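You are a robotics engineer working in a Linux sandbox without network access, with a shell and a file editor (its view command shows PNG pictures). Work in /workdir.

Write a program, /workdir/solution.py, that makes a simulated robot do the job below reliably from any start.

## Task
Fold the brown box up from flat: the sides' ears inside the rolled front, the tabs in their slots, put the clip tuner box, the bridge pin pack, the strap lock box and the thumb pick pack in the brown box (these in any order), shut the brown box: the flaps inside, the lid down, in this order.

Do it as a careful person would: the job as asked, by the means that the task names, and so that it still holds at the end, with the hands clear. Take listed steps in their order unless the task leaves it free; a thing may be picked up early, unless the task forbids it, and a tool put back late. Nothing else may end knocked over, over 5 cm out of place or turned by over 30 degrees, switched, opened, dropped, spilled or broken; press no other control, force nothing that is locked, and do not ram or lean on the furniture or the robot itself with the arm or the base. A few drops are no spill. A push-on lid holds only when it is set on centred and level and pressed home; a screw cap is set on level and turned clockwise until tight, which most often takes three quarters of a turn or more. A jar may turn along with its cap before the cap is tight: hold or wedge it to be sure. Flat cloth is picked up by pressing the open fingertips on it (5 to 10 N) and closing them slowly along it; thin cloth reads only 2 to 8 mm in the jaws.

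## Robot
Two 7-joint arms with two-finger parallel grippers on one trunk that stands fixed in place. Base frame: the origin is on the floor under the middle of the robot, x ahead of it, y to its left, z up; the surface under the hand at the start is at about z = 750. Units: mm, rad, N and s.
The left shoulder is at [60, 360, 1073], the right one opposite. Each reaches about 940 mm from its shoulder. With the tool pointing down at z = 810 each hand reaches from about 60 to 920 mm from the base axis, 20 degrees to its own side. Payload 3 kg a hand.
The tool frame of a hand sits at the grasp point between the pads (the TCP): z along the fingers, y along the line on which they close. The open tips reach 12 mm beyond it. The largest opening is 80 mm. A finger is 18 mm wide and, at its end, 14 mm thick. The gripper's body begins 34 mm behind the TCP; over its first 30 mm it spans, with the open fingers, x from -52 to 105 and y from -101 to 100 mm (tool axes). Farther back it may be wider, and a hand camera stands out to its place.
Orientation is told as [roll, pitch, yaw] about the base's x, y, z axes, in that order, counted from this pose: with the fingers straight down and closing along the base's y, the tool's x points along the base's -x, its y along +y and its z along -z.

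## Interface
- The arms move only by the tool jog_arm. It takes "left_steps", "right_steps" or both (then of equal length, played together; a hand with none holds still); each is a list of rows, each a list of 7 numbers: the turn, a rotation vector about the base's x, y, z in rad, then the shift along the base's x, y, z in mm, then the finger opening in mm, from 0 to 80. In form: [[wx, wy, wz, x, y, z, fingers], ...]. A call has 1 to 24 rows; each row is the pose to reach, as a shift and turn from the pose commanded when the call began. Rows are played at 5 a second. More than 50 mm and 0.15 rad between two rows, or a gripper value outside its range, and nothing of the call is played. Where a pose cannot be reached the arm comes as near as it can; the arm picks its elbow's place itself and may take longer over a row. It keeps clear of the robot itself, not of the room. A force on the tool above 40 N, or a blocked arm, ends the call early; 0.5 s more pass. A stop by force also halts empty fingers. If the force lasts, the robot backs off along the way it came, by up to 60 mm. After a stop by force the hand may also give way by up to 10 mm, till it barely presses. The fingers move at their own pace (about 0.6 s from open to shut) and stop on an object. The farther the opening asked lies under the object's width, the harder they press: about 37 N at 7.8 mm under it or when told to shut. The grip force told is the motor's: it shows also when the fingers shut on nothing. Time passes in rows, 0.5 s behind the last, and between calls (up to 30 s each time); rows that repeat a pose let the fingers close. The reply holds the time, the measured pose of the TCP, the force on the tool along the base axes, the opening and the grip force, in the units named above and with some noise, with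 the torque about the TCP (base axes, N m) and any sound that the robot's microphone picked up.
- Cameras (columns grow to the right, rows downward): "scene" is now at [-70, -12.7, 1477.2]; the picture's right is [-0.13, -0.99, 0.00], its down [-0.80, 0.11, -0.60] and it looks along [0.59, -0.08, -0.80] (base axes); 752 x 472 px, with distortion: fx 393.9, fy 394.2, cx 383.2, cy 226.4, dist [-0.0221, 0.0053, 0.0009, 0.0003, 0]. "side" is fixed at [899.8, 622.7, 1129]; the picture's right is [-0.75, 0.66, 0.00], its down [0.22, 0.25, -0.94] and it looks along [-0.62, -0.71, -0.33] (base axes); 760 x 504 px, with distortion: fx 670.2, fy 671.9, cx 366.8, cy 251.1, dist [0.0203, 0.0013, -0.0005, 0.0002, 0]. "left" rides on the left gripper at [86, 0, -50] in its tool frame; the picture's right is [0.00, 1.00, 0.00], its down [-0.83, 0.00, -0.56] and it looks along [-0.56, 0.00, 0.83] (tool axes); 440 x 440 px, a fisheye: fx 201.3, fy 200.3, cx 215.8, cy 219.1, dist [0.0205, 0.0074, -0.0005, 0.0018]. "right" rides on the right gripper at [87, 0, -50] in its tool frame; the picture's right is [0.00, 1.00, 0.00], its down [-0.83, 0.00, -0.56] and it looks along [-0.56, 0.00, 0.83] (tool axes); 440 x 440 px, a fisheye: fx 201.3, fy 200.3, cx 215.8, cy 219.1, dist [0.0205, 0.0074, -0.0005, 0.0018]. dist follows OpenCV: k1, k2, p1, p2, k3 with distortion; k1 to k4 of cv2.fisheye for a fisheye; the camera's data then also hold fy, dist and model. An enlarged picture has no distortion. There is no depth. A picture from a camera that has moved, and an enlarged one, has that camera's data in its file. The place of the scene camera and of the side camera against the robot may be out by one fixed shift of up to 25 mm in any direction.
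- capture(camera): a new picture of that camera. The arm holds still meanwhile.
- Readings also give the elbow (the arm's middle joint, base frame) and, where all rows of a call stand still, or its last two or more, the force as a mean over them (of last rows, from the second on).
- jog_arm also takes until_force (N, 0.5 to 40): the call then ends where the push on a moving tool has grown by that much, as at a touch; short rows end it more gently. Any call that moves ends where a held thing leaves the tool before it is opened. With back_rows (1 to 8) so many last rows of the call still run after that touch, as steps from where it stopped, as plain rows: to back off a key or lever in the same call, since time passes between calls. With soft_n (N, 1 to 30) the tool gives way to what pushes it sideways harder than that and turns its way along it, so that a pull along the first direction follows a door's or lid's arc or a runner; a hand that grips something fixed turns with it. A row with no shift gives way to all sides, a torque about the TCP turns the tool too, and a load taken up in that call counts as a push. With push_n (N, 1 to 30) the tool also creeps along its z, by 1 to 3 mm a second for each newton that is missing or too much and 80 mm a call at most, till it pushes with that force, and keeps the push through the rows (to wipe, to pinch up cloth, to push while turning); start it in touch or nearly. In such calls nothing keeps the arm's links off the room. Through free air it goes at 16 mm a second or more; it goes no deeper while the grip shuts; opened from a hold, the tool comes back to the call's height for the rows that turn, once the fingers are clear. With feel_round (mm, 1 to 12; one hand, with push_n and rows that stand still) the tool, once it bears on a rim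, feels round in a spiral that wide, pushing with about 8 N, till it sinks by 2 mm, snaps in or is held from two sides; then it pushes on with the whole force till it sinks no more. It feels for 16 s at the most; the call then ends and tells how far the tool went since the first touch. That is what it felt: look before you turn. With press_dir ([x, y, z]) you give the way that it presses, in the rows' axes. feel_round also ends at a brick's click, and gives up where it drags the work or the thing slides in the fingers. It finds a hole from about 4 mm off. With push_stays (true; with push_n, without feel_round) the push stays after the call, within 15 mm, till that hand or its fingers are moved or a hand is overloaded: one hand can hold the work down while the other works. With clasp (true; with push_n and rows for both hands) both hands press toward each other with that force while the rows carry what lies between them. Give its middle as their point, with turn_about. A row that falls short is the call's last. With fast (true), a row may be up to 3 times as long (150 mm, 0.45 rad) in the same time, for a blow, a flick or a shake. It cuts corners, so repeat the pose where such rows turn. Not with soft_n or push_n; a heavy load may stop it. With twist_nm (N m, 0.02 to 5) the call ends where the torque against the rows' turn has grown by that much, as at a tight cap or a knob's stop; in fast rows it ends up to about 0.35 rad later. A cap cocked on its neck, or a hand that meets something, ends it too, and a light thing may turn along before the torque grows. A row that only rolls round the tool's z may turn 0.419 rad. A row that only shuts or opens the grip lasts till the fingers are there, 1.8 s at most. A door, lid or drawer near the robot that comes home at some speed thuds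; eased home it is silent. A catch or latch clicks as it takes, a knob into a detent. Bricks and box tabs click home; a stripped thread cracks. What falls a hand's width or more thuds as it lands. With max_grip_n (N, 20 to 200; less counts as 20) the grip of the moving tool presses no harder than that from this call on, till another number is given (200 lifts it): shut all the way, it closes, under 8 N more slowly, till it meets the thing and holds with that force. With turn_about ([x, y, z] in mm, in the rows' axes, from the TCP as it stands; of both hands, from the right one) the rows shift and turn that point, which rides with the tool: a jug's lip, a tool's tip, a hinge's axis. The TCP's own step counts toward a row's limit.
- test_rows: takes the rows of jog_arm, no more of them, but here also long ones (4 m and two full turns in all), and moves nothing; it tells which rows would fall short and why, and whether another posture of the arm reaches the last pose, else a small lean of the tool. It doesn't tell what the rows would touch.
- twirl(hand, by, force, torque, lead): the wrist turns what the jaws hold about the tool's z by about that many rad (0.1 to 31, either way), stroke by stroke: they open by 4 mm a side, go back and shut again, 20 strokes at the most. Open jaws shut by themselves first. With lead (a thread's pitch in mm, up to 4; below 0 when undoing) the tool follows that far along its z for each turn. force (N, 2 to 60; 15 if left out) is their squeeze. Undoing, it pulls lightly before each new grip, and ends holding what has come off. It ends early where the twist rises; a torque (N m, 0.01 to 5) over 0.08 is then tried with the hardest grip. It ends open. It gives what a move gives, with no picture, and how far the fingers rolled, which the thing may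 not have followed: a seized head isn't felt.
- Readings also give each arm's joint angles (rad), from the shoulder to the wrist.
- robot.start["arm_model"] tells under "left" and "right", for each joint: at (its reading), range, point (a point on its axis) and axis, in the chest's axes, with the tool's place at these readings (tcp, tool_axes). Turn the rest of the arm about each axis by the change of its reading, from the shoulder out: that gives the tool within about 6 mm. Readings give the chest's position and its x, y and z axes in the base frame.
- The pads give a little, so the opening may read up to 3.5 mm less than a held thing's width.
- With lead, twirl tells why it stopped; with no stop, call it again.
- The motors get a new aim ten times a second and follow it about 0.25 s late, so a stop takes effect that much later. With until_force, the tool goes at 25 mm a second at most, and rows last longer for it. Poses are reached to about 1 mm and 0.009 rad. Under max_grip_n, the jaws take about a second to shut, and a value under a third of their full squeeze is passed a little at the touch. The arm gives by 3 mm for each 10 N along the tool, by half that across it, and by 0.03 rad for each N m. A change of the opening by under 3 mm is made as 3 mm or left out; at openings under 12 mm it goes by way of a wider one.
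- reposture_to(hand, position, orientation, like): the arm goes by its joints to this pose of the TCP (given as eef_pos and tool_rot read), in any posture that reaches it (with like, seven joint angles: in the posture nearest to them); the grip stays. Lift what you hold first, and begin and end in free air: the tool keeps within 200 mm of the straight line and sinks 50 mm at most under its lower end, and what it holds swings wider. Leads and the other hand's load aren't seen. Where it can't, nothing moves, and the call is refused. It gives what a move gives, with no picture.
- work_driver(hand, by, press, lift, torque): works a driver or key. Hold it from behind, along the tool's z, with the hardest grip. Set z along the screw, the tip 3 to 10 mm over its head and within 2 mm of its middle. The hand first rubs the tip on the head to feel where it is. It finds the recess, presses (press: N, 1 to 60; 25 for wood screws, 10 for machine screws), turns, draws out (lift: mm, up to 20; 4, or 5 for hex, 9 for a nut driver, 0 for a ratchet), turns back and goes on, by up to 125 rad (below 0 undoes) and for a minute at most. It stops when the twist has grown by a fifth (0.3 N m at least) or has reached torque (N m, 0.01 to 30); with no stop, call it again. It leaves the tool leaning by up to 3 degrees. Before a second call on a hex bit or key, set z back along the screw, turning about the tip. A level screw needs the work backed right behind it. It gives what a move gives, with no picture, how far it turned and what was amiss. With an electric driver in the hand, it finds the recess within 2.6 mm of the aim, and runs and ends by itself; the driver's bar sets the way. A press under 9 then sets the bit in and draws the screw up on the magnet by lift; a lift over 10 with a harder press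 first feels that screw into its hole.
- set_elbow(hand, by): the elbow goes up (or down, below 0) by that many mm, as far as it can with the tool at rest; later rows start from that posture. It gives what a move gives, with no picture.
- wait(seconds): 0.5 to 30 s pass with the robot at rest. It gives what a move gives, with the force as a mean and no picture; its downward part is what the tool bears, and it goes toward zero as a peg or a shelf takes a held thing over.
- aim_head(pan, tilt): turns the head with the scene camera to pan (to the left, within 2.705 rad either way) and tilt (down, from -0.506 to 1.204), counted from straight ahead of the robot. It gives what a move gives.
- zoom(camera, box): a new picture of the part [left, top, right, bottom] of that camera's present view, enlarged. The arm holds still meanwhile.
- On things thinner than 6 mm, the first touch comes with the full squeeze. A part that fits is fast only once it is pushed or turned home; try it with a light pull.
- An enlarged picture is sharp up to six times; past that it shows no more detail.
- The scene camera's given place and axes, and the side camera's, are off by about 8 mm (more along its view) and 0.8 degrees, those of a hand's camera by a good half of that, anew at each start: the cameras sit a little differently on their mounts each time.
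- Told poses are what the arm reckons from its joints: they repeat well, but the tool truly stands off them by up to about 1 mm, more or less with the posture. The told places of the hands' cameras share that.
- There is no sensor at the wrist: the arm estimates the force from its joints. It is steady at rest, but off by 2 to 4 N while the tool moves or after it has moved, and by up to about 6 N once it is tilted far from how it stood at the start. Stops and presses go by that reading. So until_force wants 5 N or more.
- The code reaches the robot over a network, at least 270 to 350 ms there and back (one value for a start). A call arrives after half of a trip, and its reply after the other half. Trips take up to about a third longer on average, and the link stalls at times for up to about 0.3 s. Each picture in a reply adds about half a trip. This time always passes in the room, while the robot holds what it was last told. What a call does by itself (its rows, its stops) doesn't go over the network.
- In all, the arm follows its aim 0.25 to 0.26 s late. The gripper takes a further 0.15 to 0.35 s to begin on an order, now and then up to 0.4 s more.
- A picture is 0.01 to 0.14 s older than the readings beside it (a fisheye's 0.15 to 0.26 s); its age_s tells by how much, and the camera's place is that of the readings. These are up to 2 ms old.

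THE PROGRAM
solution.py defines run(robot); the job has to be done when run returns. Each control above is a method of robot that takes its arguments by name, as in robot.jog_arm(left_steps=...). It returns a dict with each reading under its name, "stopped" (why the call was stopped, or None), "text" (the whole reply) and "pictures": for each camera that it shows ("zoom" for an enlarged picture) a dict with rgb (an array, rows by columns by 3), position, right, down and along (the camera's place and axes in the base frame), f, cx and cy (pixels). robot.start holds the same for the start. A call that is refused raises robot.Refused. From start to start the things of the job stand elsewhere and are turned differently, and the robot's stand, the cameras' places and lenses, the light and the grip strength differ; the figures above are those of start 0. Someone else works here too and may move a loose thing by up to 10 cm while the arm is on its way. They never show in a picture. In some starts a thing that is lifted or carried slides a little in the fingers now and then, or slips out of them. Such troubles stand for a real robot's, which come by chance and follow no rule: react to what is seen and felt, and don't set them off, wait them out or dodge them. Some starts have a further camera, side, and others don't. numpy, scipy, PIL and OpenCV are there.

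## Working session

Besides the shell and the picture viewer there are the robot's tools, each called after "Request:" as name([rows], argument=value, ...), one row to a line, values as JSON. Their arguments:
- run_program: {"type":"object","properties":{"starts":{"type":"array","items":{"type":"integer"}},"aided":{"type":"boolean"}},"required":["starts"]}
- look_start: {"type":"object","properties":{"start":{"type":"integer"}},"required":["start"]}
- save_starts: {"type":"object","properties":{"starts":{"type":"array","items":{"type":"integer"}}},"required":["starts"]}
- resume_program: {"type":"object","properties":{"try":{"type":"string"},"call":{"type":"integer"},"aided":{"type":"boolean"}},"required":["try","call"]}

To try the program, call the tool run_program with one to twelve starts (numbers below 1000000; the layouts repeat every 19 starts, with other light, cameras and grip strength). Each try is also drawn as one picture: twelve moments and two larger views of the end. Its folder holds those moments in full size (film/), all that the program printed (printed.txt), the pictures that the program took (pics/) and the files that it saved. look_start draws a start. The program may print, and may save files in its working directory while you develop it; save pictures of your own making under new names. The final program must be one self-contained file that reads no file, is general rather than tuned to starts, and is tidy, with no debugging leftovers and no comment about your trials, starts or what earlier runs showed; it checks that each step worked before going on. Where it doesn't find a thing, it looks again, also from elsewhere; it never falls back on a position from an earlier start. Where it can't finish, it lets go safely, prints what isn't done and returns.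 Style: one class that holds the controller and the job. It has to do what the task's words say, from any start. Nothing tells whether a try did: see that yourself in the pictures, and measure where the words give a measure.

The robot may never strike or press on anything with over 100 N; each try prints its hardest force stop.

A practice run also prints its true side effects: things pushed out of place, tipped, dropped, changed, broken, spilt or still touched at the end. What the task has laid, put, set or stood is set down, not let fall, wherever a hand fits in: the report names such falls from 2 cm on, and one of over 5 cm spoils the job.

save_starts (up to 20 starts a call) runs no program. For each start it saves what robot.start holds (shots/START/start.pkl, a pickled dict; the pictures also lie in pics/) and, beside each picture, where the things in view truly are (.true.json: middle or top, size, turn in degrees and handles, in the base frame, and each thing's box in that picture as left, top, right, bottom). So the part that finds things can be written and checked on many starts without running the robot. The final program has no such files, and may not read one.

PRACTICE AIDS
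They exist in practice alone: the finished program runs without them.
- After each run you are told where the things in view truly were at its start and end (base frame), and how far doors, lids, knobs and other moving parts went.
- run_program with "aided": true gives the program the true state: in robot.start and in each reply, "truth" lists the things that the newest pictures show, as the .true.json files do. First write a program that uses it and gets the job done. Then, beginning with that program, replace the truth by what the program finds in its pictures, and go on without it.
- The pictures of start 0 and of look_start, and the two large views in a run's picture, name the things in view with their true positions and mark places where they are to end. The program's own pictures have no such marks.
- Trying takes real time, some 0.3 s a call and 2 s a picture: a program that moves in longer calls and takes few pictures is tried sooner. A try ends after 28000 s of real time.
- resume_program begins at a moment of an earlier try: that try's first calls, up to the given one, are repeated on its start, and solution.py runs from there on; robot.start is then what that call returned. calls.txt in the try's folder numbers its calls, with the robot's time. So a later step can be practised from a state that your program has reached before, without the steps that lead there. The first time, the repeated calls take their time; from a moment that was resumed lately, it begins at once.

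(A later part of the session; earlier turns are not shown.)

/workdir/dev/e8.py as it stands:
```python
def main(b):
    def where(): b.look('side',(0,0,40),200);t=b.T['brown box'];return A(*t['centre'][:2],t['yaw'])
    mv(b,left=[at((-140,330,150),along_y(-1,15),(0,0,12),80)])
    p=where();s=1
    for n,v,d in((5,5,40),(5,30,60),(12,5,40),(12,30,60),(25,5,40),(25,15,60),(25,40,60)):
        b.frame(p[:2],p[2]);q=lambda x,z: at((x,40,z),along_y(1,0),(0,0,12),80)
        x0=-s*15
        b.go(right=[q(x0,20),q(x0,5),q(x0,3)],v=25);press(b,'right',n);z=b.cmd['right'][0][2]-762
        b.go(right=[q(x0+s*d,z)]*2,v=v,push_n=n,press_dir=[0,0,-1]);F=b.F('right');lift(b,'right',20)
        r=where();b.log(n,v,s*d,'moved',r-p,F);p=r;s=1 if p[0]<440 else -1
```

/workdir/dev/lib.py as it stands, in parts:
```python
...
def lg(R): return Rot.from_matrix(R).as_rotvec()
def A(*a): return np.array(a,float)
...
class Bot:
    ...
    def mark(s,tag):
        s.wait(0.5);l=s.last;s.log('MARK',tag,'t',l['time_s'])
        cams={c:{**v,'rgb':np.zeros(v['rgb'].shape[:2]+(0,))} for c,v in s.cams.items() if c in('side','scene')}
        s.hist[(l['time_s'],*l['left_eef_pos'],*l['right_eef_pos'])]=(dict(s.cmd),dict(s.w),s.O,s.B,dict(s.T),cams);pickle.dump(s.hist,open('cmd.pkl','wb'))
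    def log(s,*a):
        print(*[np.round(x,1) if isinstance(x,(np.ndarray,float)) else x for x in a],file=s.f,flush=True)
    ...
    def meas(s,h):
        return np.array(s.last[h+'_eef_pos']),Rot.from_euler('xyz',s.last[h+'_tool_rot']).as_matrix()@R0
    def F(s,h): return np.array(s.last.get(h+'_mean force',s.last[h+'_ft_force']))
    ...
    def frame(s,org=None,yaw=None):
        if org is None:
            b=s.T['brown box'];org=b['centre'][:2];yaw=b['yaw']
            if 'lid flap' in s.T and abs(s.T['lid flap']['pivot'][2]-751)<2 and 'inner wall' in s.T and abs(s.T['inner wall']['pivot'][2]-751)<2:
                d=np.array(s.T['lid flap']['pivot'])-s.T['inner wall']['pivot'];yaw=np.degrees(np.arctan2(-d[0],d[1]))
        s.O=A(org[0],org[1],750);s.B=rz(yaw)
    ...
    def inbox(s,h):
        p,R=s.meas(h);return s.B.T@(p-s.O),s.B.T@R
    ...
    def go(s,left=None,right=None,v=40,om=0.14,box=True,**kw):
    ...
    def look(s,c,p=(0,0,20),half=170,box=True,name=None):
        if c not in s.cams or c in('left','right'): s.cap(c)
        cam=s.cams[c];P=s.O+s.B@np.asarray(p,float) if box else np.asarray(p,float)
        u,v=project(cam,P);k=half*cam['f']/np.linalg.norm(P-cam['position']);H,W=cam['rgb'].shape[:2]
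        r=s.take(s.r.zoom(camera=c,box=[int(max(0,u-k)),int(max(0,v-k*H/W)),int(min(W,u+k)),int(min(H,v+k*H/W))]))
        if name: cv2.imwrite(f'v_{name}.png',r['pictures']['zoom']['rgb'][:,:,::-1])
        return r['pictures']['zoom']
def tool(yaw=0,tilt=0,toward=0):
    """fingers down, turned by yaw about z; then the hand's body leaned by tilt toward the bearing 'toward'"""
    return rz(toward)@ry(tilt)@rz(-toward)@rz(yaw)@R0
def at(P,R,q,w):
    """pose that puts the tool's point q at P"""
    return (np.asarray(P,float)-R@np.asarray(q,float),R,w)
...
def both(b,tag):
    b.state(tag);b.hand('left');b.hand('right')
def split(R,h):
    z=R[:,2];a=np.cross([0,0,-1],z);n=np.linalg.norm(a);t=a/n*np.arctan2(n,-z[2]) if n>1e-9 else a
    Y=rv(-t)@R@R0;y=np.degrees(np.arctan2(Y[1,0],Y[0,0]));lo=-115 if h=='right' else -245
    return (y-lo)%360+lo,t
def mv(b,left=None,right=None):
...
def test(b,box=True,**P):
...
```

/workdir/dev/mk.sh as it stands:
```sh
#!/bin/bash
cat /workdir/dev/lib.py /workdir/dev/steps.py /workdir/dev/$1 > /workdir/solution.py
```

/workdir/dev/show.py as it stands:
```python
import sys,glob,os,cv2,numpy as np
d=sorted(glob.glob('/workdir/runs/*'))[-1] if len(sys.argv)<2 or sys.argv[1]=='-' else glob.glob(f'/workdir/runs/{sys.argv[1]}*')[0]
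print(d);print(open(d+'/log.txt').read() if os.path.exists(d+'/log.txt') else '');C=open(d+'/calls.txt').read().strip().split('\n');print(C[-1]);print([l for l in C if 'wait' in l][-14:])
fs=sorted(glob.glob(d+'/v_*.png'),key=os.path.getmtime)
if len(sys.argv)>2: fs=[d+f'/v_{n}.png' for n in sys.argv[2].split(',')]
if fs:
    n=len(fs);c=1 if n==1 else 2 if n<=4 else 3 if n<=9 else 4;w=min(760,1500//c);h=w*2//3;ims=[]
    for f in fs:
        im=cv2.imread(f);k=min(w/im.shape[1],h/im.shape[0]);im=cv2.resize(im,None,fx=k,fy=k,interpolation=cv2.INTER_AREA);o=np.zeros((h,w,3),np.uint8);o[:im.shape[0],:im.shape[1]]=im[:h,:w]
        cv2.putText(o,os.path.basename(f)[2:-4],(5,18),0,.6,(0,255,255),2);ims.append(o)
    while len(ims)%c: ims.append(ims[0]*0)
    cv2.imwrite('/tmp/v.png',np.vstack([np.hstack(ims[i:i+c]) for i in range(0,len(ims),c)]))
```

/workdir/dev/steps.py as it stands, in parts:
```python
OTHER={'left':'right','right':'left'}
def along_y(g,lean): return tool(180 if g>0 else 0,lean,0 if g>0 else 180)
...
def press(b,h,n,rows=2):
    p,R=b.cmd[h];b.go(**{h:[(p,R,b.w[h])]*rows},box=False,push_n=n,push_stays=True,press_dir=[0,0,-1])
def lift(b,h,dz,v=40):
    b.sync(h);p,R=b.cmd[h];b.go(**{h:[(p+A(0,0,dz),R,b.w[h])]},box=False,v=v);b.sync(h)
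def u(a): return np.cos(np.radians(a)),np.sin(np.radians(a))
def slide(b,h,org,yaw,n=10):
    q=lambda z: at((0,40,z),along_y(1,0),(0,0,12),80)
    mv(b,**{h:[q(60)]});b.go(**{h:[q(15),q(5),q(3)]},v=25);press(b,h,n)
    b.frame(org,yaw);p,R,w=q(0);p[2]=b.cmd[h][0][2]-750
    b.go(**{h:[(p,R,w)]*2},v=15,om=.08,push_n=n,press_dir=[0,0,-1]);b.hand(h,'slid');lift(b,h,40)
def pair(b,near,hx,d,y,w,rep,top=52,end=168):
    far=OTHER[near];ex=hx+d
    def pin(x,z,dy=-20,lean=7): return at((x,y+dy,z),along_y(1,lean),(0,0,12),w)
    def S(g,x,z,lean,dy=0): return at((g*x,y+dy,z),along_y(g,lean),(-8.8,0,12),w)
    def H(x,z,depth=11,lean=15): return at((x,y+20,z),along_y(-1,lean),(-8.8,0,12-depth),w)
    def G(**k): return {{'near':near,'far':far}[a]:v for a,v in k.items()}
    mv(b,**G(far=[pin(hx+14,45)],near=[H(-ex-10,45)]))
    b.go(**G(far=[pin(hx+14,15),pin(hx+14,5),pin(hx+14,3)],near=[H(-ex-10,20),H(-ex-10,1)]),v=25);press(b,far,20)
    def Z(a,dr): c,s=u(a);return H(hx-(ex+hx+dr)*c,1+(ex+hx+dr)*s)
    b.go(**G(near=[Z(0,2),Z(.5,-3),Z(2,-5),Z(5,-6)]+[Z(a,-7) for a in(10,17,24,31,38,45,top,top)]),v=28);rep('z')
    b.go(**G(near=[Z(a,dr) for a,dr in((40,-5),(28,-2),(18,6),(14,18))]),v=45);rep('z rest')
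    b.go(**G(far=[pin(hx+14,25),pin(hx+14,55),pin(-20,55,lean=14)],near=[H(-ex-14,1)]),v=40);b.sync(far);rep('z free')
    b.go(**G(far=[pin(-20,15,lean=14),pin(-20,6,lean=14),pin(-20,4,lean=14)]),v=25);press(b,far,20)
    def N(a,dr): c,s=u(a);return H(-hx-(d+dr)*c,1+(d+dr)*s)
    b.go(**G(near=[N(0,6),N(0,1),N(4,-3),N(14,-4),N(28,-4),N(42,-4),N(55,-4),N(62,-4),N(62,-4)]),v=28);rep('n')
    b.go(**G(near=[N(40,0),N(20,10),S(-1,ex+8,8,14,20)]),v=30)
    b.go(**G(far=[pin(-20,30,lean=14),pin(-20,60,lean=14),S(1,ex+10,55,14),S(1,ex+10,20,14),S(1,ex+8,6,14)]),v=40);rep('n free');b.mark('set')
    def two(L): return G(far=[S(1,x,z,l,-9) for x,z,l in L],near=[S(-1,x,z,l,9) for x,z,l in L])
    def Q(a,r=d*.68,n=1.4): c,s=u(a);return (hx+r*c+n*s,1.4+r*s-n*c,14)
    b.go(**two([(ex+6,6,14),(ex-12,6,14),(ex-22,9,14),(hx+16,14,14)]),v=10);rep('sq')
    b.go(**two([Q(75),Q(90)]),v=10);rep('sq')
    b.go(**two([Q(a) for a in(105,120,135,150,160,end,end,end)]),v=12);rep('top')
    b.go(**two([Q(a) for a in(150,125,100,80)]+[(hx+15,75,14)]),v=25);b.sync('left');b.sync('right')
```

```bash
cd /workdir/dev; python3 show.py
```

```text
/workdir/runs/027_start0
left 15 0 rows x, cols y -230..270
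left hand would fall short: row 2, 3 (row 2: the arm would meet the other arm; short by 93.0 mm and 0.0 rad; no clear posture reaches the last pose from here)
left hand would fall short: row 1, 2, 3 (row 1: joint 4 at its end (1 is at the shoulder); short by 40.0 mm and 0.017 rad; no clear posture reaches the last pose from here)
   165 arm93@2      body8@3      body8@3      body8@3      shoulder)123@2 shoulder)40@1
   200 arm52@2      ok           ok           ok           ok           shoulder)164@2
   250 ok           ok           ok           ok           ok           body49@2    
   310 ok           ok           ok           ok           ok           ok          
left 30 0 rows x, cols y -230..270
   165 arm163@2     body9@3      body9@3      body9@3      body22@3     shoulder)28@1
   200 arm120@2     ok           ok           ok           ok           body160@2   
   250 arm45@2      ok           ok           ok           ok           body119@2   
   310 ok           ok           ok           ok           ok           body61@2    
left 15 180 rows x, cols y -230..270
   165 shoulder)110@3 body83@3     shoulder)60@3 shoulder)42@3 shoulder)28@3 shoulder)49@3
   200 shoulder)105@3 shoulder)78@3 shoulder)54@3 shoulder)36@3 shoulder)23@3 shoulder)13@3
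   250 shoulder)99@3 shoulder)72@3 shoulder)48@3 shoulder)31@3 shoulder)17@3 shoulder)8@3
   310 shoulder)94@3 shoulder)68@3 shoulder)45@3 shoulder)26@3 shoulder)13@3 shoulder)7@3
right 15 0 rows x, cols y -230..270
right hand would fall short: row 2, 3 (row 2: the arm would meet the other arm; short by 100.0 mm and 0.0 rad; no clear posture reaches the last pose from here)
   165 shoulder)33@1 body7@3      body7@3      body8@3      body8@3      arm100@2    
   200 shoulder)138@2 ok           ok           ok           ok           arm61@2     
   250 body11@2     ok           ok           ok           ok           body47@3    
   310 ok           ok           ok           ok           ok           ok          
right 30 0 rows x, cols y -230..270
   165 shoulder)76@1 body9@3      body9@3      body9@3      body11@3     arm163@2    
   200 body135@2    ok           ok           ok           ok           arm131@2    
   250 body80@2     ok           ok           ok           ok           arm62@2     
   310 ok           ok           ok           ok           ok           ok          
right 15 180 rows x, cols y -230..270
   165 shoulder)21@3 body7@5      body7@5      body7@5      body7@5      arm101@4    
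   200 shoulder)138@4 ok           ok           ok           ok           arm61@4     
   250 ok           ok           ok           ok           ok           ok          
   310 ok           ok           ok           ok           ok           ok          

144 47.5 s test_rows
[]
```

```bash
cd /workdir/dev; sed -i '/mv(b,left=/d' e8.py; ./mk.sh e8.py
```

```text
(no output)
```

Request:
resume_program(try="025_start0", call=8, aided=true)

```text
start 0: the program ran to its end; ended at 18 s after 5 calls; force stops 1, the hardest at 40 N; side effects: order box is still touched; picture: runs/028_start0/film.png
truly, at the start (base frame, mm): brown box middle [470.0, -182.0, 751.0], turned 3.0 degrees; clip tuner box middle [413.0, -466.0, 759.0], turned -106.0 degrees; brown box inside top [470.0, -181.0, 753.0], turned 3.0 degrees; bridge pin pack middle [383.0, 216.0, 758.0], turned -86.0 degrees; strap lock box middle [568.0, -462.0, 759.0], turned 48.0 degrees; thumb pick pack middle [511.0, 246.0, 758.0], turned -52.0 degrees; brown box inner wall middle [480.0, -355.0, 751.0], turned to 0.0 degrees (shut 90.0, open 0.0); brown box wall top middle [478.0, -327.0, 751.0], turned to -0.0 degrees (shut 90.0, open 0.0); brown box right front ear middle [571.0, -294.0, 751.0], turned to -0.0 degrees (shut 90.0, open 0.0); brown box front wall middle [477.0, -299.0, 751.0], turned to -0.0 degrees (shut 90.0, open 0.0); cross screwdriver middle [645.0, 120.0, 765.0], turned -97.0 degrees; brown box left front ear middle [383.0, -305.0, 751.0], turned to -0.0 degrees (shut 90.0, open 0.0); largest hex key middle [727.0, 130.0, 765.0], turned to -0.0 degrees (shut 0.0, open 180.0); microfibre cloth middle [737.0, -402.0, 753.0], its own corners [[602.0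, -290.0, 753.0], [623.0, -528.0, 754.0], [864.0, -509.0, 753.0], [843.0, -271.0, 753.0]], 100% lying open; second hex key middle [733.0, 136.0, 765.0], turned to -0.0 degrees (shut 0.0, open 180.0); third hex key middle [737.0, 141.0, 765.0], turned to -0.0 degrees (shut 0.0, open 180.0)
truly, at the end (base frame, mm): brown box middle [426.0, -182.0, 751.0], turned 0.0 degrees; clip tuner box middle [413.0, -466.0, 759.0], turned -106.0 degrees; brown box inside top [426.0, -181.0, 753.0], turned 0.0 degrees; bridge pin pack middle [383.0, 216.0, 758.0], turned -86.0 degrees; strap lock box middle [568.0, -462.0, 759.0], turned 48.0 degrees; thumb pick pack middle [511.0, 246.0, 758.0], turned -52.0 degrees; brown box back wall middle [425.0, -66.0, 751.0], turned to 0.0 degrees (shut 90.0, open 0.0); brown box left side middle [332.0, -183.0, 752.0], turned to 0.1 degrees (shut 90.0, open 0.0); brown box left back ear middle [331.0, -67.0, 752.0], turned to 0.2 degrees (shut 90.0, open 0.0); brown box right side middle [520.0, -182.0, 752.0], turned to 0.2 degrees (shut 90.0, open 0.0); brown box right back ear middle [519.0, -66.0, 752.0], turned to 0.3 degrees (shut 90.0, open 0.0); brown box front wall middle [426.0, -299.0, 752.0], turned to 0.0 degrees (shut 90.0, open 0.0); brown box left front ear middle [332.0, -300.0, 752.0], turned to -0.0 degrees (shut 90.0, open 0.0); brown box wall top middle [426.0, -328.0, 752.0], turned to 0.0 degrees (shut 90.0, open 0.0); brown box left lid wing middle [341.0, 49.0, 752.0], turned to 0.0 degrees (shut 90.0, open 0.0); brown box lid middle [425.0, 46.0, 751.0], turned to -0.0 degrees (shut 90.0, open 0.0)
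truly, parts that move: brown box inner wall turns from 90 (shut) to 0 (open) degrees: 0 at the start, 0 to 0 on the way, 0 at the end; brown box wall top turns from 90 (shut) to 0 (open) degrees: -0 at the start, -0 to -0 on the way, 0 at the end; brown box right front ear turns from 90 (shut) to 0 (open) degrees: -0 at the start, -0 to -0 on the way, -0 at the end; brown box front wall turns from 90 (shut) to 0 (open) degrees: -0 at the start, -0 to 0.1 on the way, 0 at the end; brown box left front ear turns from 90 (shut) to 0 (open) degrees: -0 at the start, -0 to -0 on the way, -0 at the end; largest hex key turns from 0 (shut) to 180 (open) degrees: -0 at the start, -0 to -0 on the way, -0 at the end; second hex key turns from 0 (shut) to 180 (open) degrees: -0 at the start, -0 to -0 on the way, -0 at the end; third hex key turns from 0 (shut) to 180 (open) degrees: -0 at the start, -0 to -0 on the way, -0 at the end
```

```bash
cd /workdir/dev; python3 show.py
```

```text
/workdir/runs/028_start0
resumed uns/025_start0/cmd.pkl 12.7
  ! stopped in row 3 (right hand): the force on the tool passed its limit at 40 N (the readings are from after the 
  S ABORT bawa=-0 lsi=0 lbaea=0 rsi=0 rbaea=0 frwa=0 lfrea=-0 wato=0 lliwi=0 li=-0 box[3. 1. 1.] y0.0 t0
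  H  left [-115.5  321.6  161.5] w 80.0 F [ 0.3 -2.4 -0.9] q56 [-0.328, 0.354]
  H  right [-8.7 40.2 15.5] w 80.0 F [-0.8  0.2  0. ] q56 [-0.215, 0.161]

13 17.9 s zoom
['8 12.7 s wait']
```

```bash
cd /workdir/dev; cat > e8.py <<'E'
def main(b):
    b.strict=False
    def where(): b.look('side',(0,0,40),200);t=b.T['brown box'];return A(*t['centre'][:2],t['yaw'])
    def err(t,h='right'):
        p,Rm=b.meas(h);b.log(t,'p',b.inbox(h)[0],'e',p-b.cmd[h][0],np.degrees(lg(Rm@b.cmd[h][1].T)),'F',b.F(h),b.last[h+'_wrist_torque'],where())
    p=where();b.frame(p[:2],p[2]);q=lambda x,z: at((x,40,z),along_y(1,0),(0,0,12),80)
    b.go(right=[q(-15,20),q(-15,10)],v=25);b.go(right=[q(15,10)],v=5,until_force=6);err('air');b.log(b.last['right_joint angles'])
    b.go(right=[q(-15,10),q(-15,5),q(-15,2.5)],v=25);err('down')
    for x in(-13,-11,-9,-6,-3,0): b.go(right=[q(x,2.5)]);err(x)
    for x in(-3,-6,-9,-15): b.go(right=[q(x,2.5)]);err(x)
    b.go(right=[q(15,2.5)],v=5);err('cont+')
    b.go(right=[q(-15,2.5)],v=5);err('cont-')
E
./mk.sh e8.py
```

```text
(no output)
```

Request:
resume_program(try="025_start0", call=8, aided=true)

```text
start 0: the program ran to its end; ended at 40 s after 30 calls; force stops 0; side effects: order box is still touched; picture: runs/029_start0/film.png
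truly, at the start (base frame, mm): brown box middle [470.0, -182.0, 751.0], turned 3.0 degrees; clip tuner box middle [413.0, -466.0, 759.0], turned -106.0 degrees; brown box inside top [470.0, -181.0, 753.0], turned 3.0 degrees; bridge pin pack middle [383.0, 216.0, 758.0], turned -86.0 degrees; strap lock box middle [568.0, -462.0, 759.0], turned 48.0 degrees; thumb pick pack middle [511.0, 246.0, 758.0], turned -52.0 degrees; brown box inner wall middle [480.0, -355.0, 751.0], turned to 0.0 degrees (shut 90.0, open 0.0); brown box wall top middle [478.0, -327.0, 751.0], turned to -0.0 degrees (shut 90.0, open 0.0); brown box right front ear middle [571.0, -294.0, 751.0], turned to -0.0 degrees (shut 90.0, open 0.0); brown box front wall middle [477.0, -299.0, 751.0], turned to -0.0 degrees (shut 90.0, open 0.0); cross screwdriver middle [645.0, 120.0, 765.0], turned -97.0 degrees; brown box left front ear middle [383.0, -305.0, 751.0], turned to -0.0 degrees (shut 90.0, open 0.0); largest hex key middle [727.0, 130.0, 765.0], turned to -0.0 degrees (shut 0.0, open 180.0); microfibre cloth middle [737.0, -402.0, 753.0], its own corners [[602.0, -290.0, 753.0], [623.0, -528.0, 754.0], [864.0, -509.0, 753.0], [843.0, -271.0, 753.0]], 100% lying open; second hex key middle [733.0, 136.0, 765.0], turned to -0.0 degrees (shut 0.0, open 180.0); third hex key middle [737.0, 141.0, 765.0], turned to -0.0 degrees (shut 0.0, open 180.0)
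truly, at the end (base frame, mm): brown box middle [426.0, -180.0, 751.0], turned 0.0 degrees; clip tuner box middle [413.0, -466.0, 759.0], turned -106.0 degrees; brown box inside top [426.0, -178.0, 753.0], turned 0.0 degrees; bridge pin pack middle [383.0, 216.0, 758.0], turned -86.0 degrees; strap lock box middle [568.0, -462.0, 759.0], turned 48.0 degrees; thumb pick pack middle [511.0, 246.0, 758.0], turned -52.0 degrees; brown box back wall middle [426.0, -63.0, 751.0], turned to 0.0 degrees (shut 90.0, open 0.0); brown box left side middle [332.0, -180.0, 752.0], turned to 0.1 degrees (shut 90.0, open 0.0); brown box left back ear middle [332.0, -64.0, 752.0], turned to 0.2 degrees (shut 90.0, open 0.0); brown box right side middle [520.0, -180.0, 752.0], turned to 0.2 degrees (shut 90.0, open 0.0); brown box right back ear middle [520.0, -64.0, 752.0], turned to 0.3 degrees (shut 90.0, open 0.0); brown box front wall middle [426.0, -297.0, 752.0], turned to 0.0 degrees (shut 90.0, open 0.0); brown box left front ear middle [332.0, -297.0, 752.0], turned to -0.0 degrees (shut 90.0, open 0.0); brown box wall top middle [426.0, -325.0, 752.0], turned to -0.0 degrees (shut 90.0, open 0.0); brown box left lid wing middle [342.0, 52.0, 752.0], turned to 0.0 degrees (shut 90.0, open 0.0); brown box right front ear middle [520.0, -297.0, 752.0], turned to 0.0 degrees (shut 90.0, open 0.0)
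truly, parts that move: brown box inner wall turns from 90 (shut) to 0 (open) degrees: 0 at the start, 0 to 0 on the way, 0 at the end; brown box wall top turns from 90 (shut) to 0 (open) degrees: -0 at the start, -0 to -0 on the way, -0 at the end; brown box right front ear turns from 90 (shut) to 0 (open) degrees: -0 at the start, -0 to -0 on the way, 0 at the end; brown box front wall turns from 90 (shut) to 0 (open) degrees: -0 at the start, -0 to 0.1 on the way, 0 at the end; brown box left front ear turns from 90 (shut) to 0 (open) degrees: -0 at the start, -0 to -0 on the way, -0 at the end; largest hex key turns from 0 (shut) to 180 (open) degrees: -0 at the start, -0 to -0 on the way, -0 at the end; second hex key turns from 0 (shut) to 180 (open) degrees: -0 at the start, -0 to -0 on the way, -0 at the end; third hex key turns from 0 (shut) to 180 (open) degrees: -0 at the start, -0 to -0 on the way, -0 at the end
```

```bash
cd /workdir/dev; python3 show.py
```

```text
/workdir/runs/029_start0
resumed uns/025_start0/cmd.pkl 12.7
air p [14.8 39.8 21.8] e [-0.2 -0.2 -0.2] [ 0.1  0.2 -0.1] F [-1.9  0.   0.1] [-0.02, -0.23, -0.04] [ 423. -183.    0.]
[0.358, 0.37, 0.122, 2.569, -0.199, 0.211, -2.475]
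down p [-14.5  40.   15.5] e [0.5 0.  1. ] [ 0.   0.1 -0.1] F [ 0.5 -1.1  2.8] [0.02, 0.03, 0.07] [ 423. -183.    0.]
-13 p [-13.1  39.7  15.4] e [-0.1 -0.3  0.9] [ 0.   0.1 -0.1] F [-0.8  0.2  3.3] [-0.06, 0.0, 0.02] [ 423. -183.    0.]
-11 p [-11.4  40.5  15.2] e [-0.4  0.5  0.7] [ 0.   0.2 -0.1] F [-2.3 -0.5  3.2] [-0.05, -0.13, 0.05] [ 424. -183.    0.]
-9 p [-9.5 39.9 15.2] e [-0.5 -0.1  0.7] [ 0.   0.1 -0.1] F [-2.5  0.1  2.9] [-0.1, -0.18, 0.02] [ 425. -183.    0.]
-6 p [-6.6 39.6 15.3] e [-0.6 -0.4  0.8] [ 0.   0.2 -0.1] F [-2.7  0.1  3.3] [-0.13, -0.22, 0.02] [ 426. -183.    0.]
-3 p [-3.2 40.4 15.4] e [-0.2  0.4  0.9] [ 0.   0.1 -0.1] F [-2.1  0.3  4.4] [-0.14, -0.13, 0.02] [ 427. -182.    0.]
0 p [-0.5 39.9 15.4] e [-0.5 -0.1  0.9] [ 0.   0.2 -0.1] F [-2.3  0.2  5.3] [-0.23, -0.12, 0.05] [ 429. -183.    0.]
-3 p [-2.  40.1 15.4] e [1.  0.1 0.9] [ 0.   0.1 -0.1] F [ 1.6 -0.7  3.9] [-0.07, -0.11, 0.09] [ 428. -182.    0.]
-6 p [-4.9 39.8 15.5] e [ 1.1 -0.2  1. ] [ 0.   0.1 -0.1] F [3.  0.  3.6] [0.01, 0.07, 0.08] [ 427. -182.    0.]
-9 p [-8.9 39.6 15.4] e [ 0.1 -0.4  0.9] [-0.   0.1  0.1] F [1.8 0.3 3.6] [0.0, 0.09, 0.04] [ 426. -182.    0.]
-15 p [-14.8  40.6  15.5] e [0.2 0.6 1. ] [ 0.  0. -0.] F [ 3.  -0.1  3. ] [0.25, 0.01, -0.07] [ 424. -182.    0.]
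cont+ p [14.4 39.6 15.4] e [-0.6 -0.4  0.9] [-0.   0.1  0.1] F [-3.4  0.5  3.6] [-0.22, -0.26, 0.03] [ 434. -181.    0.]
cont- p [-14.5  40.2  15.4] e [0.5 0.2 0.9] [ 0.  0. -0.] F [ 3.  -0.7  2.9] [0.21, 0.08, 0.01] [ 426. -180.    0.]

38 39.8 s zoom
['8 12.7 s wait']
```

```bash
cd /workdir/dev; cat > e8.py <<'E'
def main(b):
    b.strict=False
    def where(): b.look('side',(0,0,40),200);t=b.T['brown box'];return A(*t['centre'][:2],t['yaw'])
    def err(t,h='right'): b.log(b.last['time_s'],t,'p',b.inbox(h)[0],'F',b.F(h),where())
    p=where();b.frame(p[:2],p[2]);q=lambda x,z,y=40: at((x,y,z),along_y(1,0),(0,0,12),80)
    def tz(): return b.cmd['right'][0][2]-762
    for y,stay,n,d,v in((40,1,5,10,5),(40,1,5,40,5),(40,0,5,40,5),(10,1,5,40,5),(10,0,20,40,5),(10,0,20,-60,30),(10,0,20,-60,10)):
        p=where();b.frame(p[:2],p[2]);x0=-d/2 if d!=40 else -15
        b.go(right=[q(x0,20,y),q(x0,5,y),q(x0,3,y)],v=25)
        if stay: press(b,'right',n)
        else: b.go(right=[q(x0,3,y)]*3,push_n=n,press_dir=[0,0,-1])
        err('pressed');b.go(right=[q(x0+d,tz(),y)]*2,v=v,push_n=n,press_dir=[0,0,-1]);err((y,stay,n,d,v));lift(b,'right',20)
E
./mk.sh e8.py
```

```text
(no output)
```

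Request:
resume_program(try="025_start0", call=8, aided=true)

```text
start 0: the program ran to its end; ended at 65 s after 50 calls; force stops 4, the hardest at 40 N; side effects: none; picture: runs/030_start0/film.png
truly, at the start (base frame, mm): brown box middle [470.0, -182.0, 751.0], turned 3.0 degrees; clip tuner box middle [413.0, -466.0, 759.0], turned -106.0 degrees; brown box inside top [470.0, -181.0, 753.0], turned 3.0 degrees; bridge pin pack middle [383.0, 216.0, 758.0], turned -86.0 degrees; strap lock box middle [568.0, -462.0, 759.0], turned 48.0 degrees; thumb pick pack middle [511.0, 246.0, 758.0], turned -52.0 degrees; brown box inner wall middle [480.0, -355.0, 751.0], turned to 0.0 degrees (shut 90.0, open 0.0); brown box wall top middle [478.0, -327.0, 751.0], turned to -0.0 degrees (shut 90.0, open 0.0); brown box right front ear middle [571.0, -294.0, 751.0], turned to -0.0 degrees (shut 90.0, open 0.0); brown box front wall middle [477.0, -299.0, 751.0], turned to -0.0 degrees (shut 90.0, open 0.0); cross screwdriver middle [645.0, 120.0, 765.0], turned -97.0 degrees; brown box left front ear middle [383.0, -305.0, 751.0], turned to -0.0 degrees (shut 90.0, open 0.0); largest hex key middle [727.0, 130.0, 765.0], turned to -0.0 degrees (shut 0.0, open 180.0); microfibre cloth middle [737.0, -402.0, 753.0], its own corners [[602.0, -290.0, 753.0], [623.0, -528.0, 754.0], [864.0, -509.0, 753.0], [843.0, -271.0, 753.0]], 100% lying open; second hex key middle [733.0, 136.0, 765.0], turned to -0.0 degrees (shut 0.0, open 180.0); third hex key middle [737.0, 141.0, 765.0], turned to -0.0 degrees (shut 0.0, open 180.0)
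truly, at the end (base frame, mm): brown box middle [407.0, -178.0, 751.0], turned -2.0 degrees; clip tuner box middle [413.0, -466.0, 759.0], turned -106.0 degrees; brown box inside top [407.0, -177.0, 753.0], turned -2.0 degrees; bridge pin pack middle [383.0, 216.0, 758.0], turned -86.0 degrees; strap lock box middle [568.0, -462.0, 759.0], turned 48.0 degrees; thumb pick pack middle [511.0, 246.0, 758.0], turned -52.0 degrees; brown box right side middle [501.0, -181.0, 752.0], turned to 0.4 degrees (shut 90.0, open 0.0); brown box back wall middle [410.0, -62.0, 751.0], turned to -0.0 degrees (shut 90.0, open 0.0); brown box left side middle [313.0, -176.0, 752.0], turned to 0.3 degrees (shut 90.0, open 0.0); brown box right back ear middle [504.0, -65.0, 752.0], turned to 0.4 degrees (shut 90.0, open 0.0); brown box front wall middle [404.0, -295.0, 752.0], turned to 0.1 degrees (shut 90.0, open 0.0); brown box right front ear middle [497.0, -298.0, 752.0], turned to 0.4 degrees (shut 90.0, open 0.0); brown box wall top middle [403.0, -323.0, 752.0], turned to -0.0 degrees (shut 90.0, open 0.0); brown box left back ear middle [316.0, -60.0, 752.0], turned to 0.4 degrees (shut 90.0, open 0.0); brown box left front ear middle [310.0, -293.0, 752.0], turned to 0.3 degrees (shut 90.0, open 0.0); brown box left lid wing middle [329.0, 56.0, 752.0], turned to 0.1 degrees (shut 90.0, open 0.0)
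truly, parts that move: brown box inner wall turns from 90 (shut) to 0 (open) degrees: 0 at the start, 0 to 0 on the way, -0 at the end; brown box wall top turns from 90 (shut) to 0 (open) degrees: -0 at the start, -0 to -0 on the way, -0 at the end; brown box right front ear turns from 90 (shut) to 0 (open) degrees: -0 at the start, -0 to 0.4 on the way, 0.4 at the end; brown box front wall turns from 90 (shut) to 0 (open) degrees: -0 at the start, -0 to 0.2 on the way, 0.1 at the end; brown box left front ear turns from 90 (shut) to 0 (open) degrees: -0 at the start, -0 to 0.3 on the way, 0.3 at the end; largest hex key turns from 0 (shut) to 180 (open) degrees: -0 at the start, -0 to -0 on the way, -0 at the end; second hex key turns from 0 (shut) to 180 (open) degrees: -0 at the start, -0 to -0 on the way, -0 at the end; third hex key turns from 0 (shut) to 180 (open) degrees: -0 at the start, -0 to -0 on the way, -0 at the end
```

```bash
cd /workdir/dev; python3 show.py
```

```text
/workdir/runs/030_start0
resumed uns/025_start0/cmd.pkl 12.7
16.7 pressed p [-4.8 39.6 15.3] F [ 1.1 -1.4  4.1] [ 423. -183.    0.]
18.7 (40, 1, 5, 10, 5) p [ 4.6 40.6 15.3] F [-1.3 -0.8  3.8] [ 425. -182.    0.]
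23.4 pressed p [-14.1  39.8  15.4] F [-1.7 -0.7  3.8] [ 425. -182.    0.]
26.5 (40, 1, 5, 40, 5) p [24.2 39.6 15.3] F [-2.3 -0.8  4.8] [ 435. -182.    0.]
31.6 pressed p [-14.7  41.1  15.4] F [ 0.4 -0.2  4.2] [ 435. -182.    0.]
34.8 (40, 0, 5, 40, 5) p [25.  39.2 15.3] F [-2.1 -0.3  3.7] [ 445. -182.    1.]
39.7 pressed p [-14.8  10.6  15.3] F [-0.8 -0.3  4.3] [ 445. -182.    1.]
  ! stopped in row 7 (right hand): the force on the tool passed its limit at 40 N (the readings are from after the 
42.3 (10, 1, 5, 40, 5) p [ 8.8 10.3 15.3] F [-1.5 -0.8  1.3] [ 452. -182.    1.]
47.2 pressed p [-14.8  10.3  15.1] F [-3.4 -3.  17.8] [ 452. -182.    1.]
  ! stopped in row 2 (right hand): the force on the tool passed its limit at 40 N (the readings are from after the 
49.0 (10, 0, 20, 40, 5) p [-12.7  10.6  15.6] F [-0.7 -1.2  2.9] [ 454. -181.    1.]
54.2 pressed p [30.1  9.6 15.2] F [-4.5 -2.4 17.9] [ 454. -181.    1.]
  ! stopped in row 4 (right hand): the force on the tool passed its limit at 40 N (the readings are from after the 
56.4 (10, 0, 20, -60, 30) p [-15.7  10.7  15.6] F [ 0.  -0.8  1.4] [ 421. -180.   -1.]
61.3 pressed p [30.6 10.1 15.1] F [-4.7 -1.7 17.7] [ 421. -180.   -1.]
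  ! stopped in row 4 (right hand): the force on the tool passed its limit at 40 N (the readings are from after the 
63.5 (10, 0, 20, -60, 10) p [13.9 11.4 15.4] F [1.  0.8 2.9] [ 407. -178.   -2.]

58 65.0 s jog_arm
['8 12.7 s wait']
```

```bash
cd /workdir/dev
python3 - <<'E'
s=open('steps.py').read()
a=s.index('def slide');z=s.index('def u(a)')
s=s[:a]+'''def slide(b,org,yaw):
    pts={'right':(118,-50),'left':(105,245)}
    def q(h,dx,z): return at((pts[h][0]+dx,pts[h][1],z),along_y(1,0),(-8.8,0,12),0)
    mv(b,**{h:[q(h,8,60)] for h in pts});b.go(**{h:[q(h,8,15),q(h,8,4),q(h,8,-.8),q(h,8,-.8)] for h in pts},v=25)
    z={h:b.inbox(h)[0][2]-12+.9 for h in pts};b.log(z)
    b.go(**{h:[q(h,8,z[h]+1),q(h,8,z[h]),q(h,-1,z[h])] for h in pts},v=5)
    b.frame(org,yaw);b.go(**{h:[q(h,-1,z[h])] for h in pts},v=10,om=.05)
    b.go(**{h:[q(h,6,z[h]+3),q(h,6,60)] for h in pts},v=30)
'''+s[s.index('def pair'):]
s=s.replace("def pin(x,z,dy=-20,lean=7)","def pin(x,z,dy=-25,lean=16)").replace("depth=11,lean=15): return at((x,y+20,z)","depth=8,lean=25): return at((x,y+25,z)").replace(",lean=14)",")")
s=s.replace("pin(hx+14,5),pin(hx+14,3)]","pin(hx+14,7),pin(hx+14,5)]").replace("pin(-20,6),pin(-20,4)]","pin(-20,7),pin(-20,5)]")
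s=s.replace("""    def two(L): return G(""","""def squeeze(b,near,hx,d,y,w,rep,end=168):
    far=OTHER[near];ex=hx+d
    def G(**k): return {{'near':near,'far':far}[a]:v for a,v in k.items()}
    def S(g,x,z,lean,dy=0): return at((g*x,y+dy,z),along_y(g,lean),(-8.8,0,12),w)
    def two(L): return G(""")
open('steps.py','w').write(s)
E
cat > e7.py <<'E'
def main(b):
    def rep(t): b.look('side',(0,0,40),200,name=t.replace(' ',''));both(b,t)
    b.frame((470,-182),3.4)
    slide(b,(297+96,-182),0);rep('slid');b.frame()
    mv(b,left=[at((-60,200,120),along_y(-1,10),(0,0,12),80)]);b.mark('slid')
    pair(b,'left',68.6,49.4,0,80,rep)
E
./mk.sh e7.py
```

```text
(no output)
```

Request:
run_program(starts=[0], aided=true)

```text
start 0: the program ran to its end; ended at 40 s after 25 calls; force stops 0; side effects: order box right side is still touched; picture: runs/031_start0/film.png
truly, at the start (base frame, mm): brown box middle [470.0, -182.0, 751.0], turned 3.0 degrees; clip tuner box middle [413.0, -466.0, 759.0], turned -106.0 degrees; brown box inside top [470.0, -181.0, 753.0], turned 3.0 degrees; bridge pin pack middle [383.0, 216.0, 758.0], turned -86.0 degrees; strap lock box middle [568.0, -462.0, 759.0], turned 48.0 degrees; thumb pick pack middle [511.0, 246.0, 758.0], turned -52.0 degrees; brown box inner wall middle [480.0, -355.0, 751.0], turned to 0.0 degrees (shut 90.0, open 0.0); brown box wall top middle [478.0, -327.0, 751.0], turned to -0.0 degrees (shut 90.0, open 0.0); brown box right front ear middle [571.0, -294.0, 751.0], turned to -0.0 degrees (shut 90.0, open 0.0); brown box front wall middle [477.0, -299.0, 751.0], turned to -0.0 degrees (shut 90.0, open 0.0); cross screwdriver middle [645.0, 120.0, 765.0], turned -97.0 degrees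; brown box left front ear middle [383.0, -305.0, 751.0], turned to -0.0 degrees (shut 90.0, open 0.0); largest hex key middle [727.0, 130.0, 765.0], turned to -0.0 degrees (shut 0.0, open 180.0); microfibre cloth middle [737.0, -402.0, 753.0], its own corners [[602.0, -290.0, 753.0], [623.0, -528.0, 754.0], [864.0, -509.0, 753.0], [843.0, -271.0, 753.0]], 100% lying open; second hex key middle [733.0, 136.0, 765.0], turned to -0.0 degrees (shut 0.0, open 180.0); third hex key middle [737.0, 141.0, 765.0], turned to -0.0 degrees (shut 0.0, open 180.0)
truly, at the end (base frame, mm): brown box middle [394.0, -182.0, 752.0], turned 1.0 degrees; clip tuner box middle [413.0, -466.0, 759.0], turned -106.0 degrees; brown box inside top [394.0, -180.0, 753.0], turned 1.0 degrees; bridge pin pack middle [383.0, 216.0, 758.0], turned -86.0 degrees; strap lock box middle [568.0, -462.0, 759.0], turned 48.0 degrees; thumb pick pack middle [511.0, 246.0, 758.0], turned -52.0 degrees; brown box right side middle [488.0, -180.0, 752.0], turned to -0.2 degrees (shut 90.0, open 0.0); brown box left side middle [303.0, -183.0, 764.0], turned to 29.1 degrees (shut 90.0, open 0.0); brown box right back ear middle [486.0, -64.0, 752.0], turned to 0.3 degrees (shut 90.0, open 0.0); marker pen middle [635.0, -160.0, 759.0], turned -99.0 degrees; brown box left front ear middle [305.0, -301.0, 764.0], turned to 0.2 degrees (shut 90.0, open 0.0); brown box left back ear middle [302.0, -67.0, 764.0], turned to 0.0 degrees (shut 90.0, open 0.0); brown box right front ear middle [490.0, -298.0, 752.0], turned to 0.1 degrees (shut 90.0, open 0.0); brown box back wall middle [392.0, -65.0, 752.0], turned to 0.0 degrees (shut 90.0, open 0.0); brown box front wall middle [396.0, -299.0, 752.0], turned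 to 0.1 degrees (shut 90.0, open 0.0); felt oiling block middle [712.0, -120.0, 763.0], turned 18.0 degrees
truly, parts that move: brown box inner wall turns from 90 (shut) to 0 (open) degrees: 0 at the start, 0 to 0 on the way, 0 at the end; brown box wall top turns from 90 (shut) to 0 (open) degrees: -0 at the start, -0 to -0 on the way, 0 at the end; brown box right front ear turns from 90 (shut) to 0 (open) degrees: -0 at the start, -0 to 0.1 on the way, 0.1 at the end; brown box front wall turns from 90 (shut) to 0 (open) degrees: -0 at the start, -0 to 0.1 on the way, 0.1 at the end; brown box left front ear turns from 90 (shut) to 0 (open) degrees: -0 at the start, -0 to 0.2 on the way, 0.2 at the end; largest hex key turns from 0 (shut) to 180 (open) degrees: -0 at the start, -0 to -0 on the way, -0 at the end; second hex key turns from 0 (shut) to 180 (open) degrees: -0 at the start, -0 to -0 on the way, -0 at the end; third hex key turns from 0 (shut) to 180 (open) degrees: -0 at the start, -0 to -0 on the way, -0 at the end
```

```bash
cd /workdir/dev; python3 show.py
```

```text
/workdir/runs/031_start0
{'right': np.float64(1.2999999999999772), 'left': np.float64(1.5000000000000226)}
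  S slid rliwi=-0 rsi=-0 rfrea=0 li=0 rbaea=0 frwa=-0 lifl=0 wato=0 box[-4. -1.  2.] y1.0 t0
  H  left [120.  246.   71.5] w 0.0 F [ 2.  -1.   0.5] q56 [-0.497, 0.545]
  H  right [131.6 -51.   72.2] w 0.0 F [-0.2  1.5 -0.2] q56 [-0.311, 0.417]
MARK slid t 15.2
  S z rsi=0 rfrea=0 rbaea=0 frwa=0 lsi=-1 bawa=0 wato=0 lbaea=0 inwa=0 box[ 2. -0.  2.] y1.0 t0
  H  left [-52.7  25.2 142.3] w 80.0 F [ 0.7 -3.1  1.4] q56 [-0.372, 0.606]
  H  right [ 88.6 -24.9  17.1] w 80.0 F [-1.2 -1.4 20.5] q56 [-0.288, 0.653]
  S z rest rsi=0 lsi=-1 rfrea=0 rbaea=0 lfrea=0 lbaea=0 frwa=0 bawa=0 wato=0 box[ 2. -0.  2.] y1.0 t0
  H  left [-140.8   24.5   50. ] w 80.0 F [ 1.3 -4.   0.2] q56 [-0.311, 0.503]
  H  right [ 88.6 -24.9  17.1] w 80.0 F [-1.3 -0.  20. ] q56 [-0.288, 0.653]
  S z free lsi=-1 frwa=0 rsi=0 lfrea=0 lbaea=0 wato=0 rfrea=0 bawa=0 inwa=0 rbaea=0 box[ 2. -0.  2.] y1.0 t0
  H  left [-142.1   24.7    0.6] w 80.0 F [ 1.4 -2.5 -0.1] q56 [-0.155, 0.417]
  H  right [-17.  -25.6  59.7] w 80.0 F [ 0.8 -0.5  1.8] q56 [-0.079, 0.579]
  S n lsi=60 frwa=0 lfrea=0 rsi=0 lbaea=0 wato=0 rfrea=0 bawa=0 inwa=0 rbaea=0 box[ 6. -0.  1.] y1.0 t0
  H  left [-103.3   23.3   41.1] w 80.0 F [-6.1 -4.4  1.5] q56 [-0.188, 0.433]
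  H  right [-12.2 -24.6  16.9] w 80.0 F [ 1.9  1.8 20.1] q56 [-0.265, 0.466]
  S n free rsi=-0 lsi=29 rbaea=0 lfrea=0 lbaea=0 rfrea=0 bawa=0 frwa=0 box[ 5. -0.  2.] y1.0 t0
  H  left [-138.2   19.4   17.1] w 80.0 F [ 0.4 -1.4 -0.2] q56 [-0.037, 0.431]
  H  right [139.1  -0.7  14.3] w 80.0 F [-4.4 -1.8 17. ] q56 [-0.335, 0.717]
MARK set t 40.1

25 40.1 s wait
['8 15.2 s wait', '25 40.1 s wait']
```

```bash
cd /workdir/dev; python3 show.py - slid,z,n,nfree >/dev/null; sed -n 8,16p ../runs/031_start0/calls.txt | tr '\n' ';'
```

```text
8 15.2 s wait;9 16.9 s jog_arm;10 18.6 s jog_arm;11 19.8 s jog_arm;12 23.0 s jog_arm;13 23.3 s zoom;14 25.2 s jog_arm;15 25.5 s zoom;16 27.6 s jog_arm;
```

View /tmp/v.png

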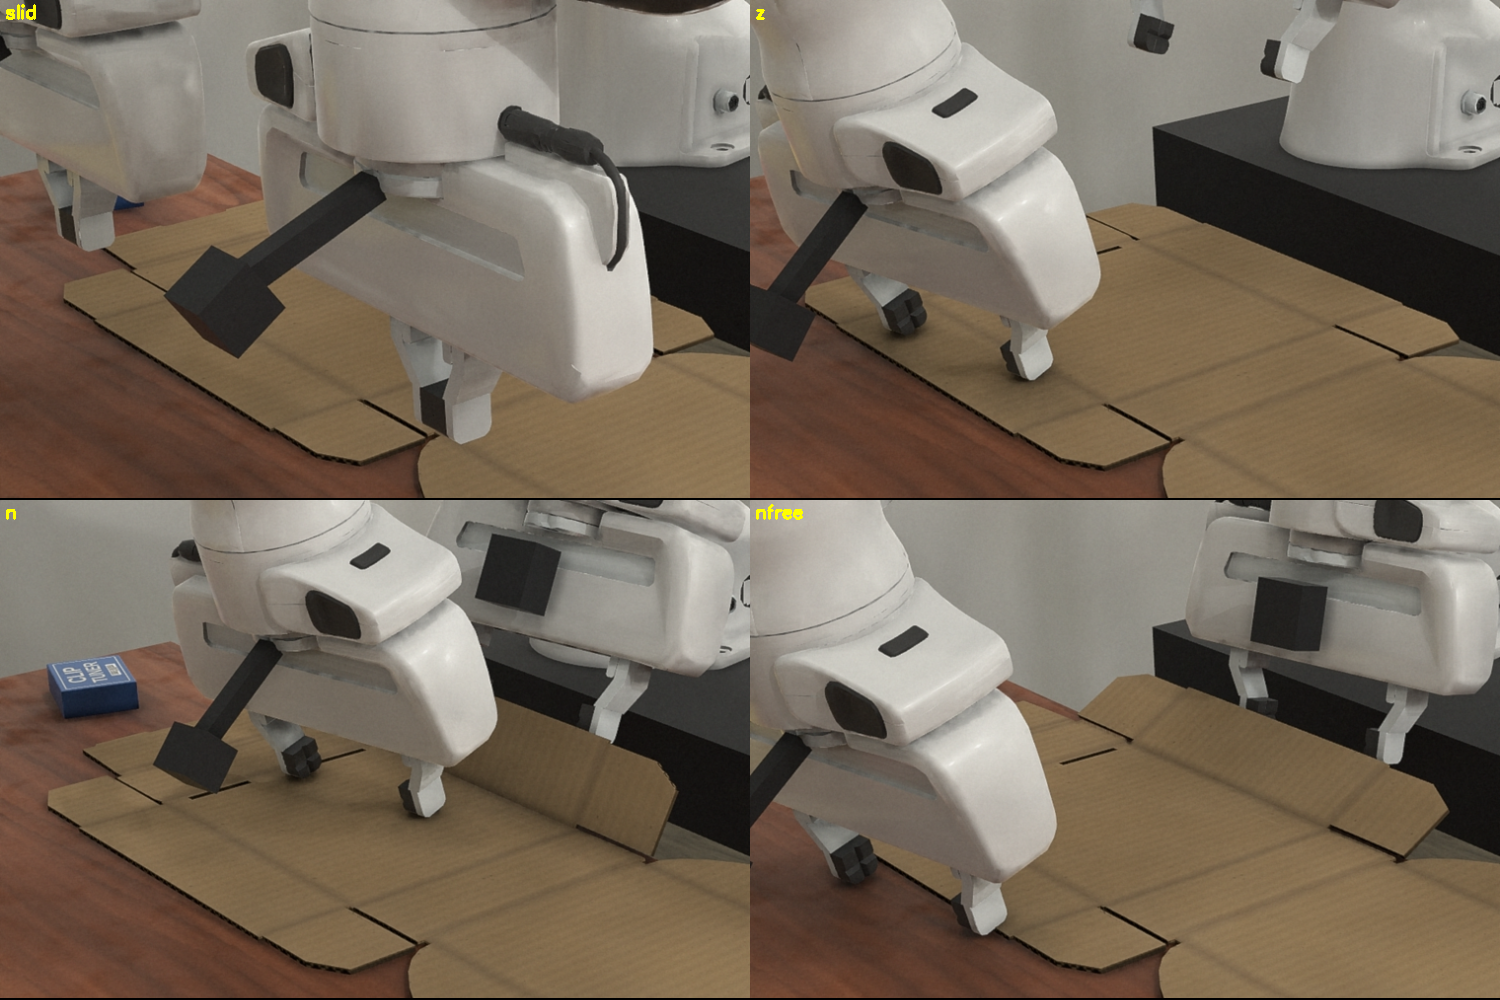

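```bash
cd /workdir/dev; cat > e9.py <<'E'
import re
def short(t):
    m=re.findall(r'row (\d+): ([^;]*); short by ([\d.]+)',t)
    return 'ok' if not m else f"{m[-1][1].split()[-1][:4]}{float(m[-1][2]):.0f}@{m[0][0]}"
def main(b):
    def wrap(h,cam,L):
        sg=1 if h=='right' else -1
        return [(b.B.T@(A(520,-300*sg,1000)-b.O),tool(cam*k*sg),80) for k in(.33,.66)]+L
    b.log('hook depth: x, lowest z')
    for x in(165,172,180,188):
        b.frame((0,0),0);R=along_y(-1,25)
        b.log(x,[short(test(b,left=[at((x+100,60,100),R,(8.8,0,12),80),at((x,60,40),R,(8.8,0,12),80),at((x,60,z),R,(8.8,0,12),80)])) for z in(-12,-22)])
    for X,Y in((420,-227),(450,-180),(450,-80),(400,20),(537,-53),(420,13),(450,160),(400,260),(537,187)):
      b.frame((X,Y),0)
      for near in('left','right'):
        far=OTHER[near];o=[]
        for lean,cx,st in((14,45,9),(14,45,25),(20,42,25),(14,38,25)):
            P={}
            for h,g in((near,-1),(far,1)):
                sg=1 if h=='left' else -1;R=along_y(g,lean)
                P[h]=wrap(h,180 if g>0 else 0,[at((g*x,sg*yy,z),R,(0,0,12),80) for x,yy,z in((130,st+(120 if g<0 else 0),90),(130,st,60),(130,st,6),(78,st,32),(cx,st,12))])
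            o.append(short(test(b,**P)))
        b.log(X,Y,'near',near,*[f'{k:10}' for k in o])
E
./mk.sh e9.py
```

```text
(no output)
```

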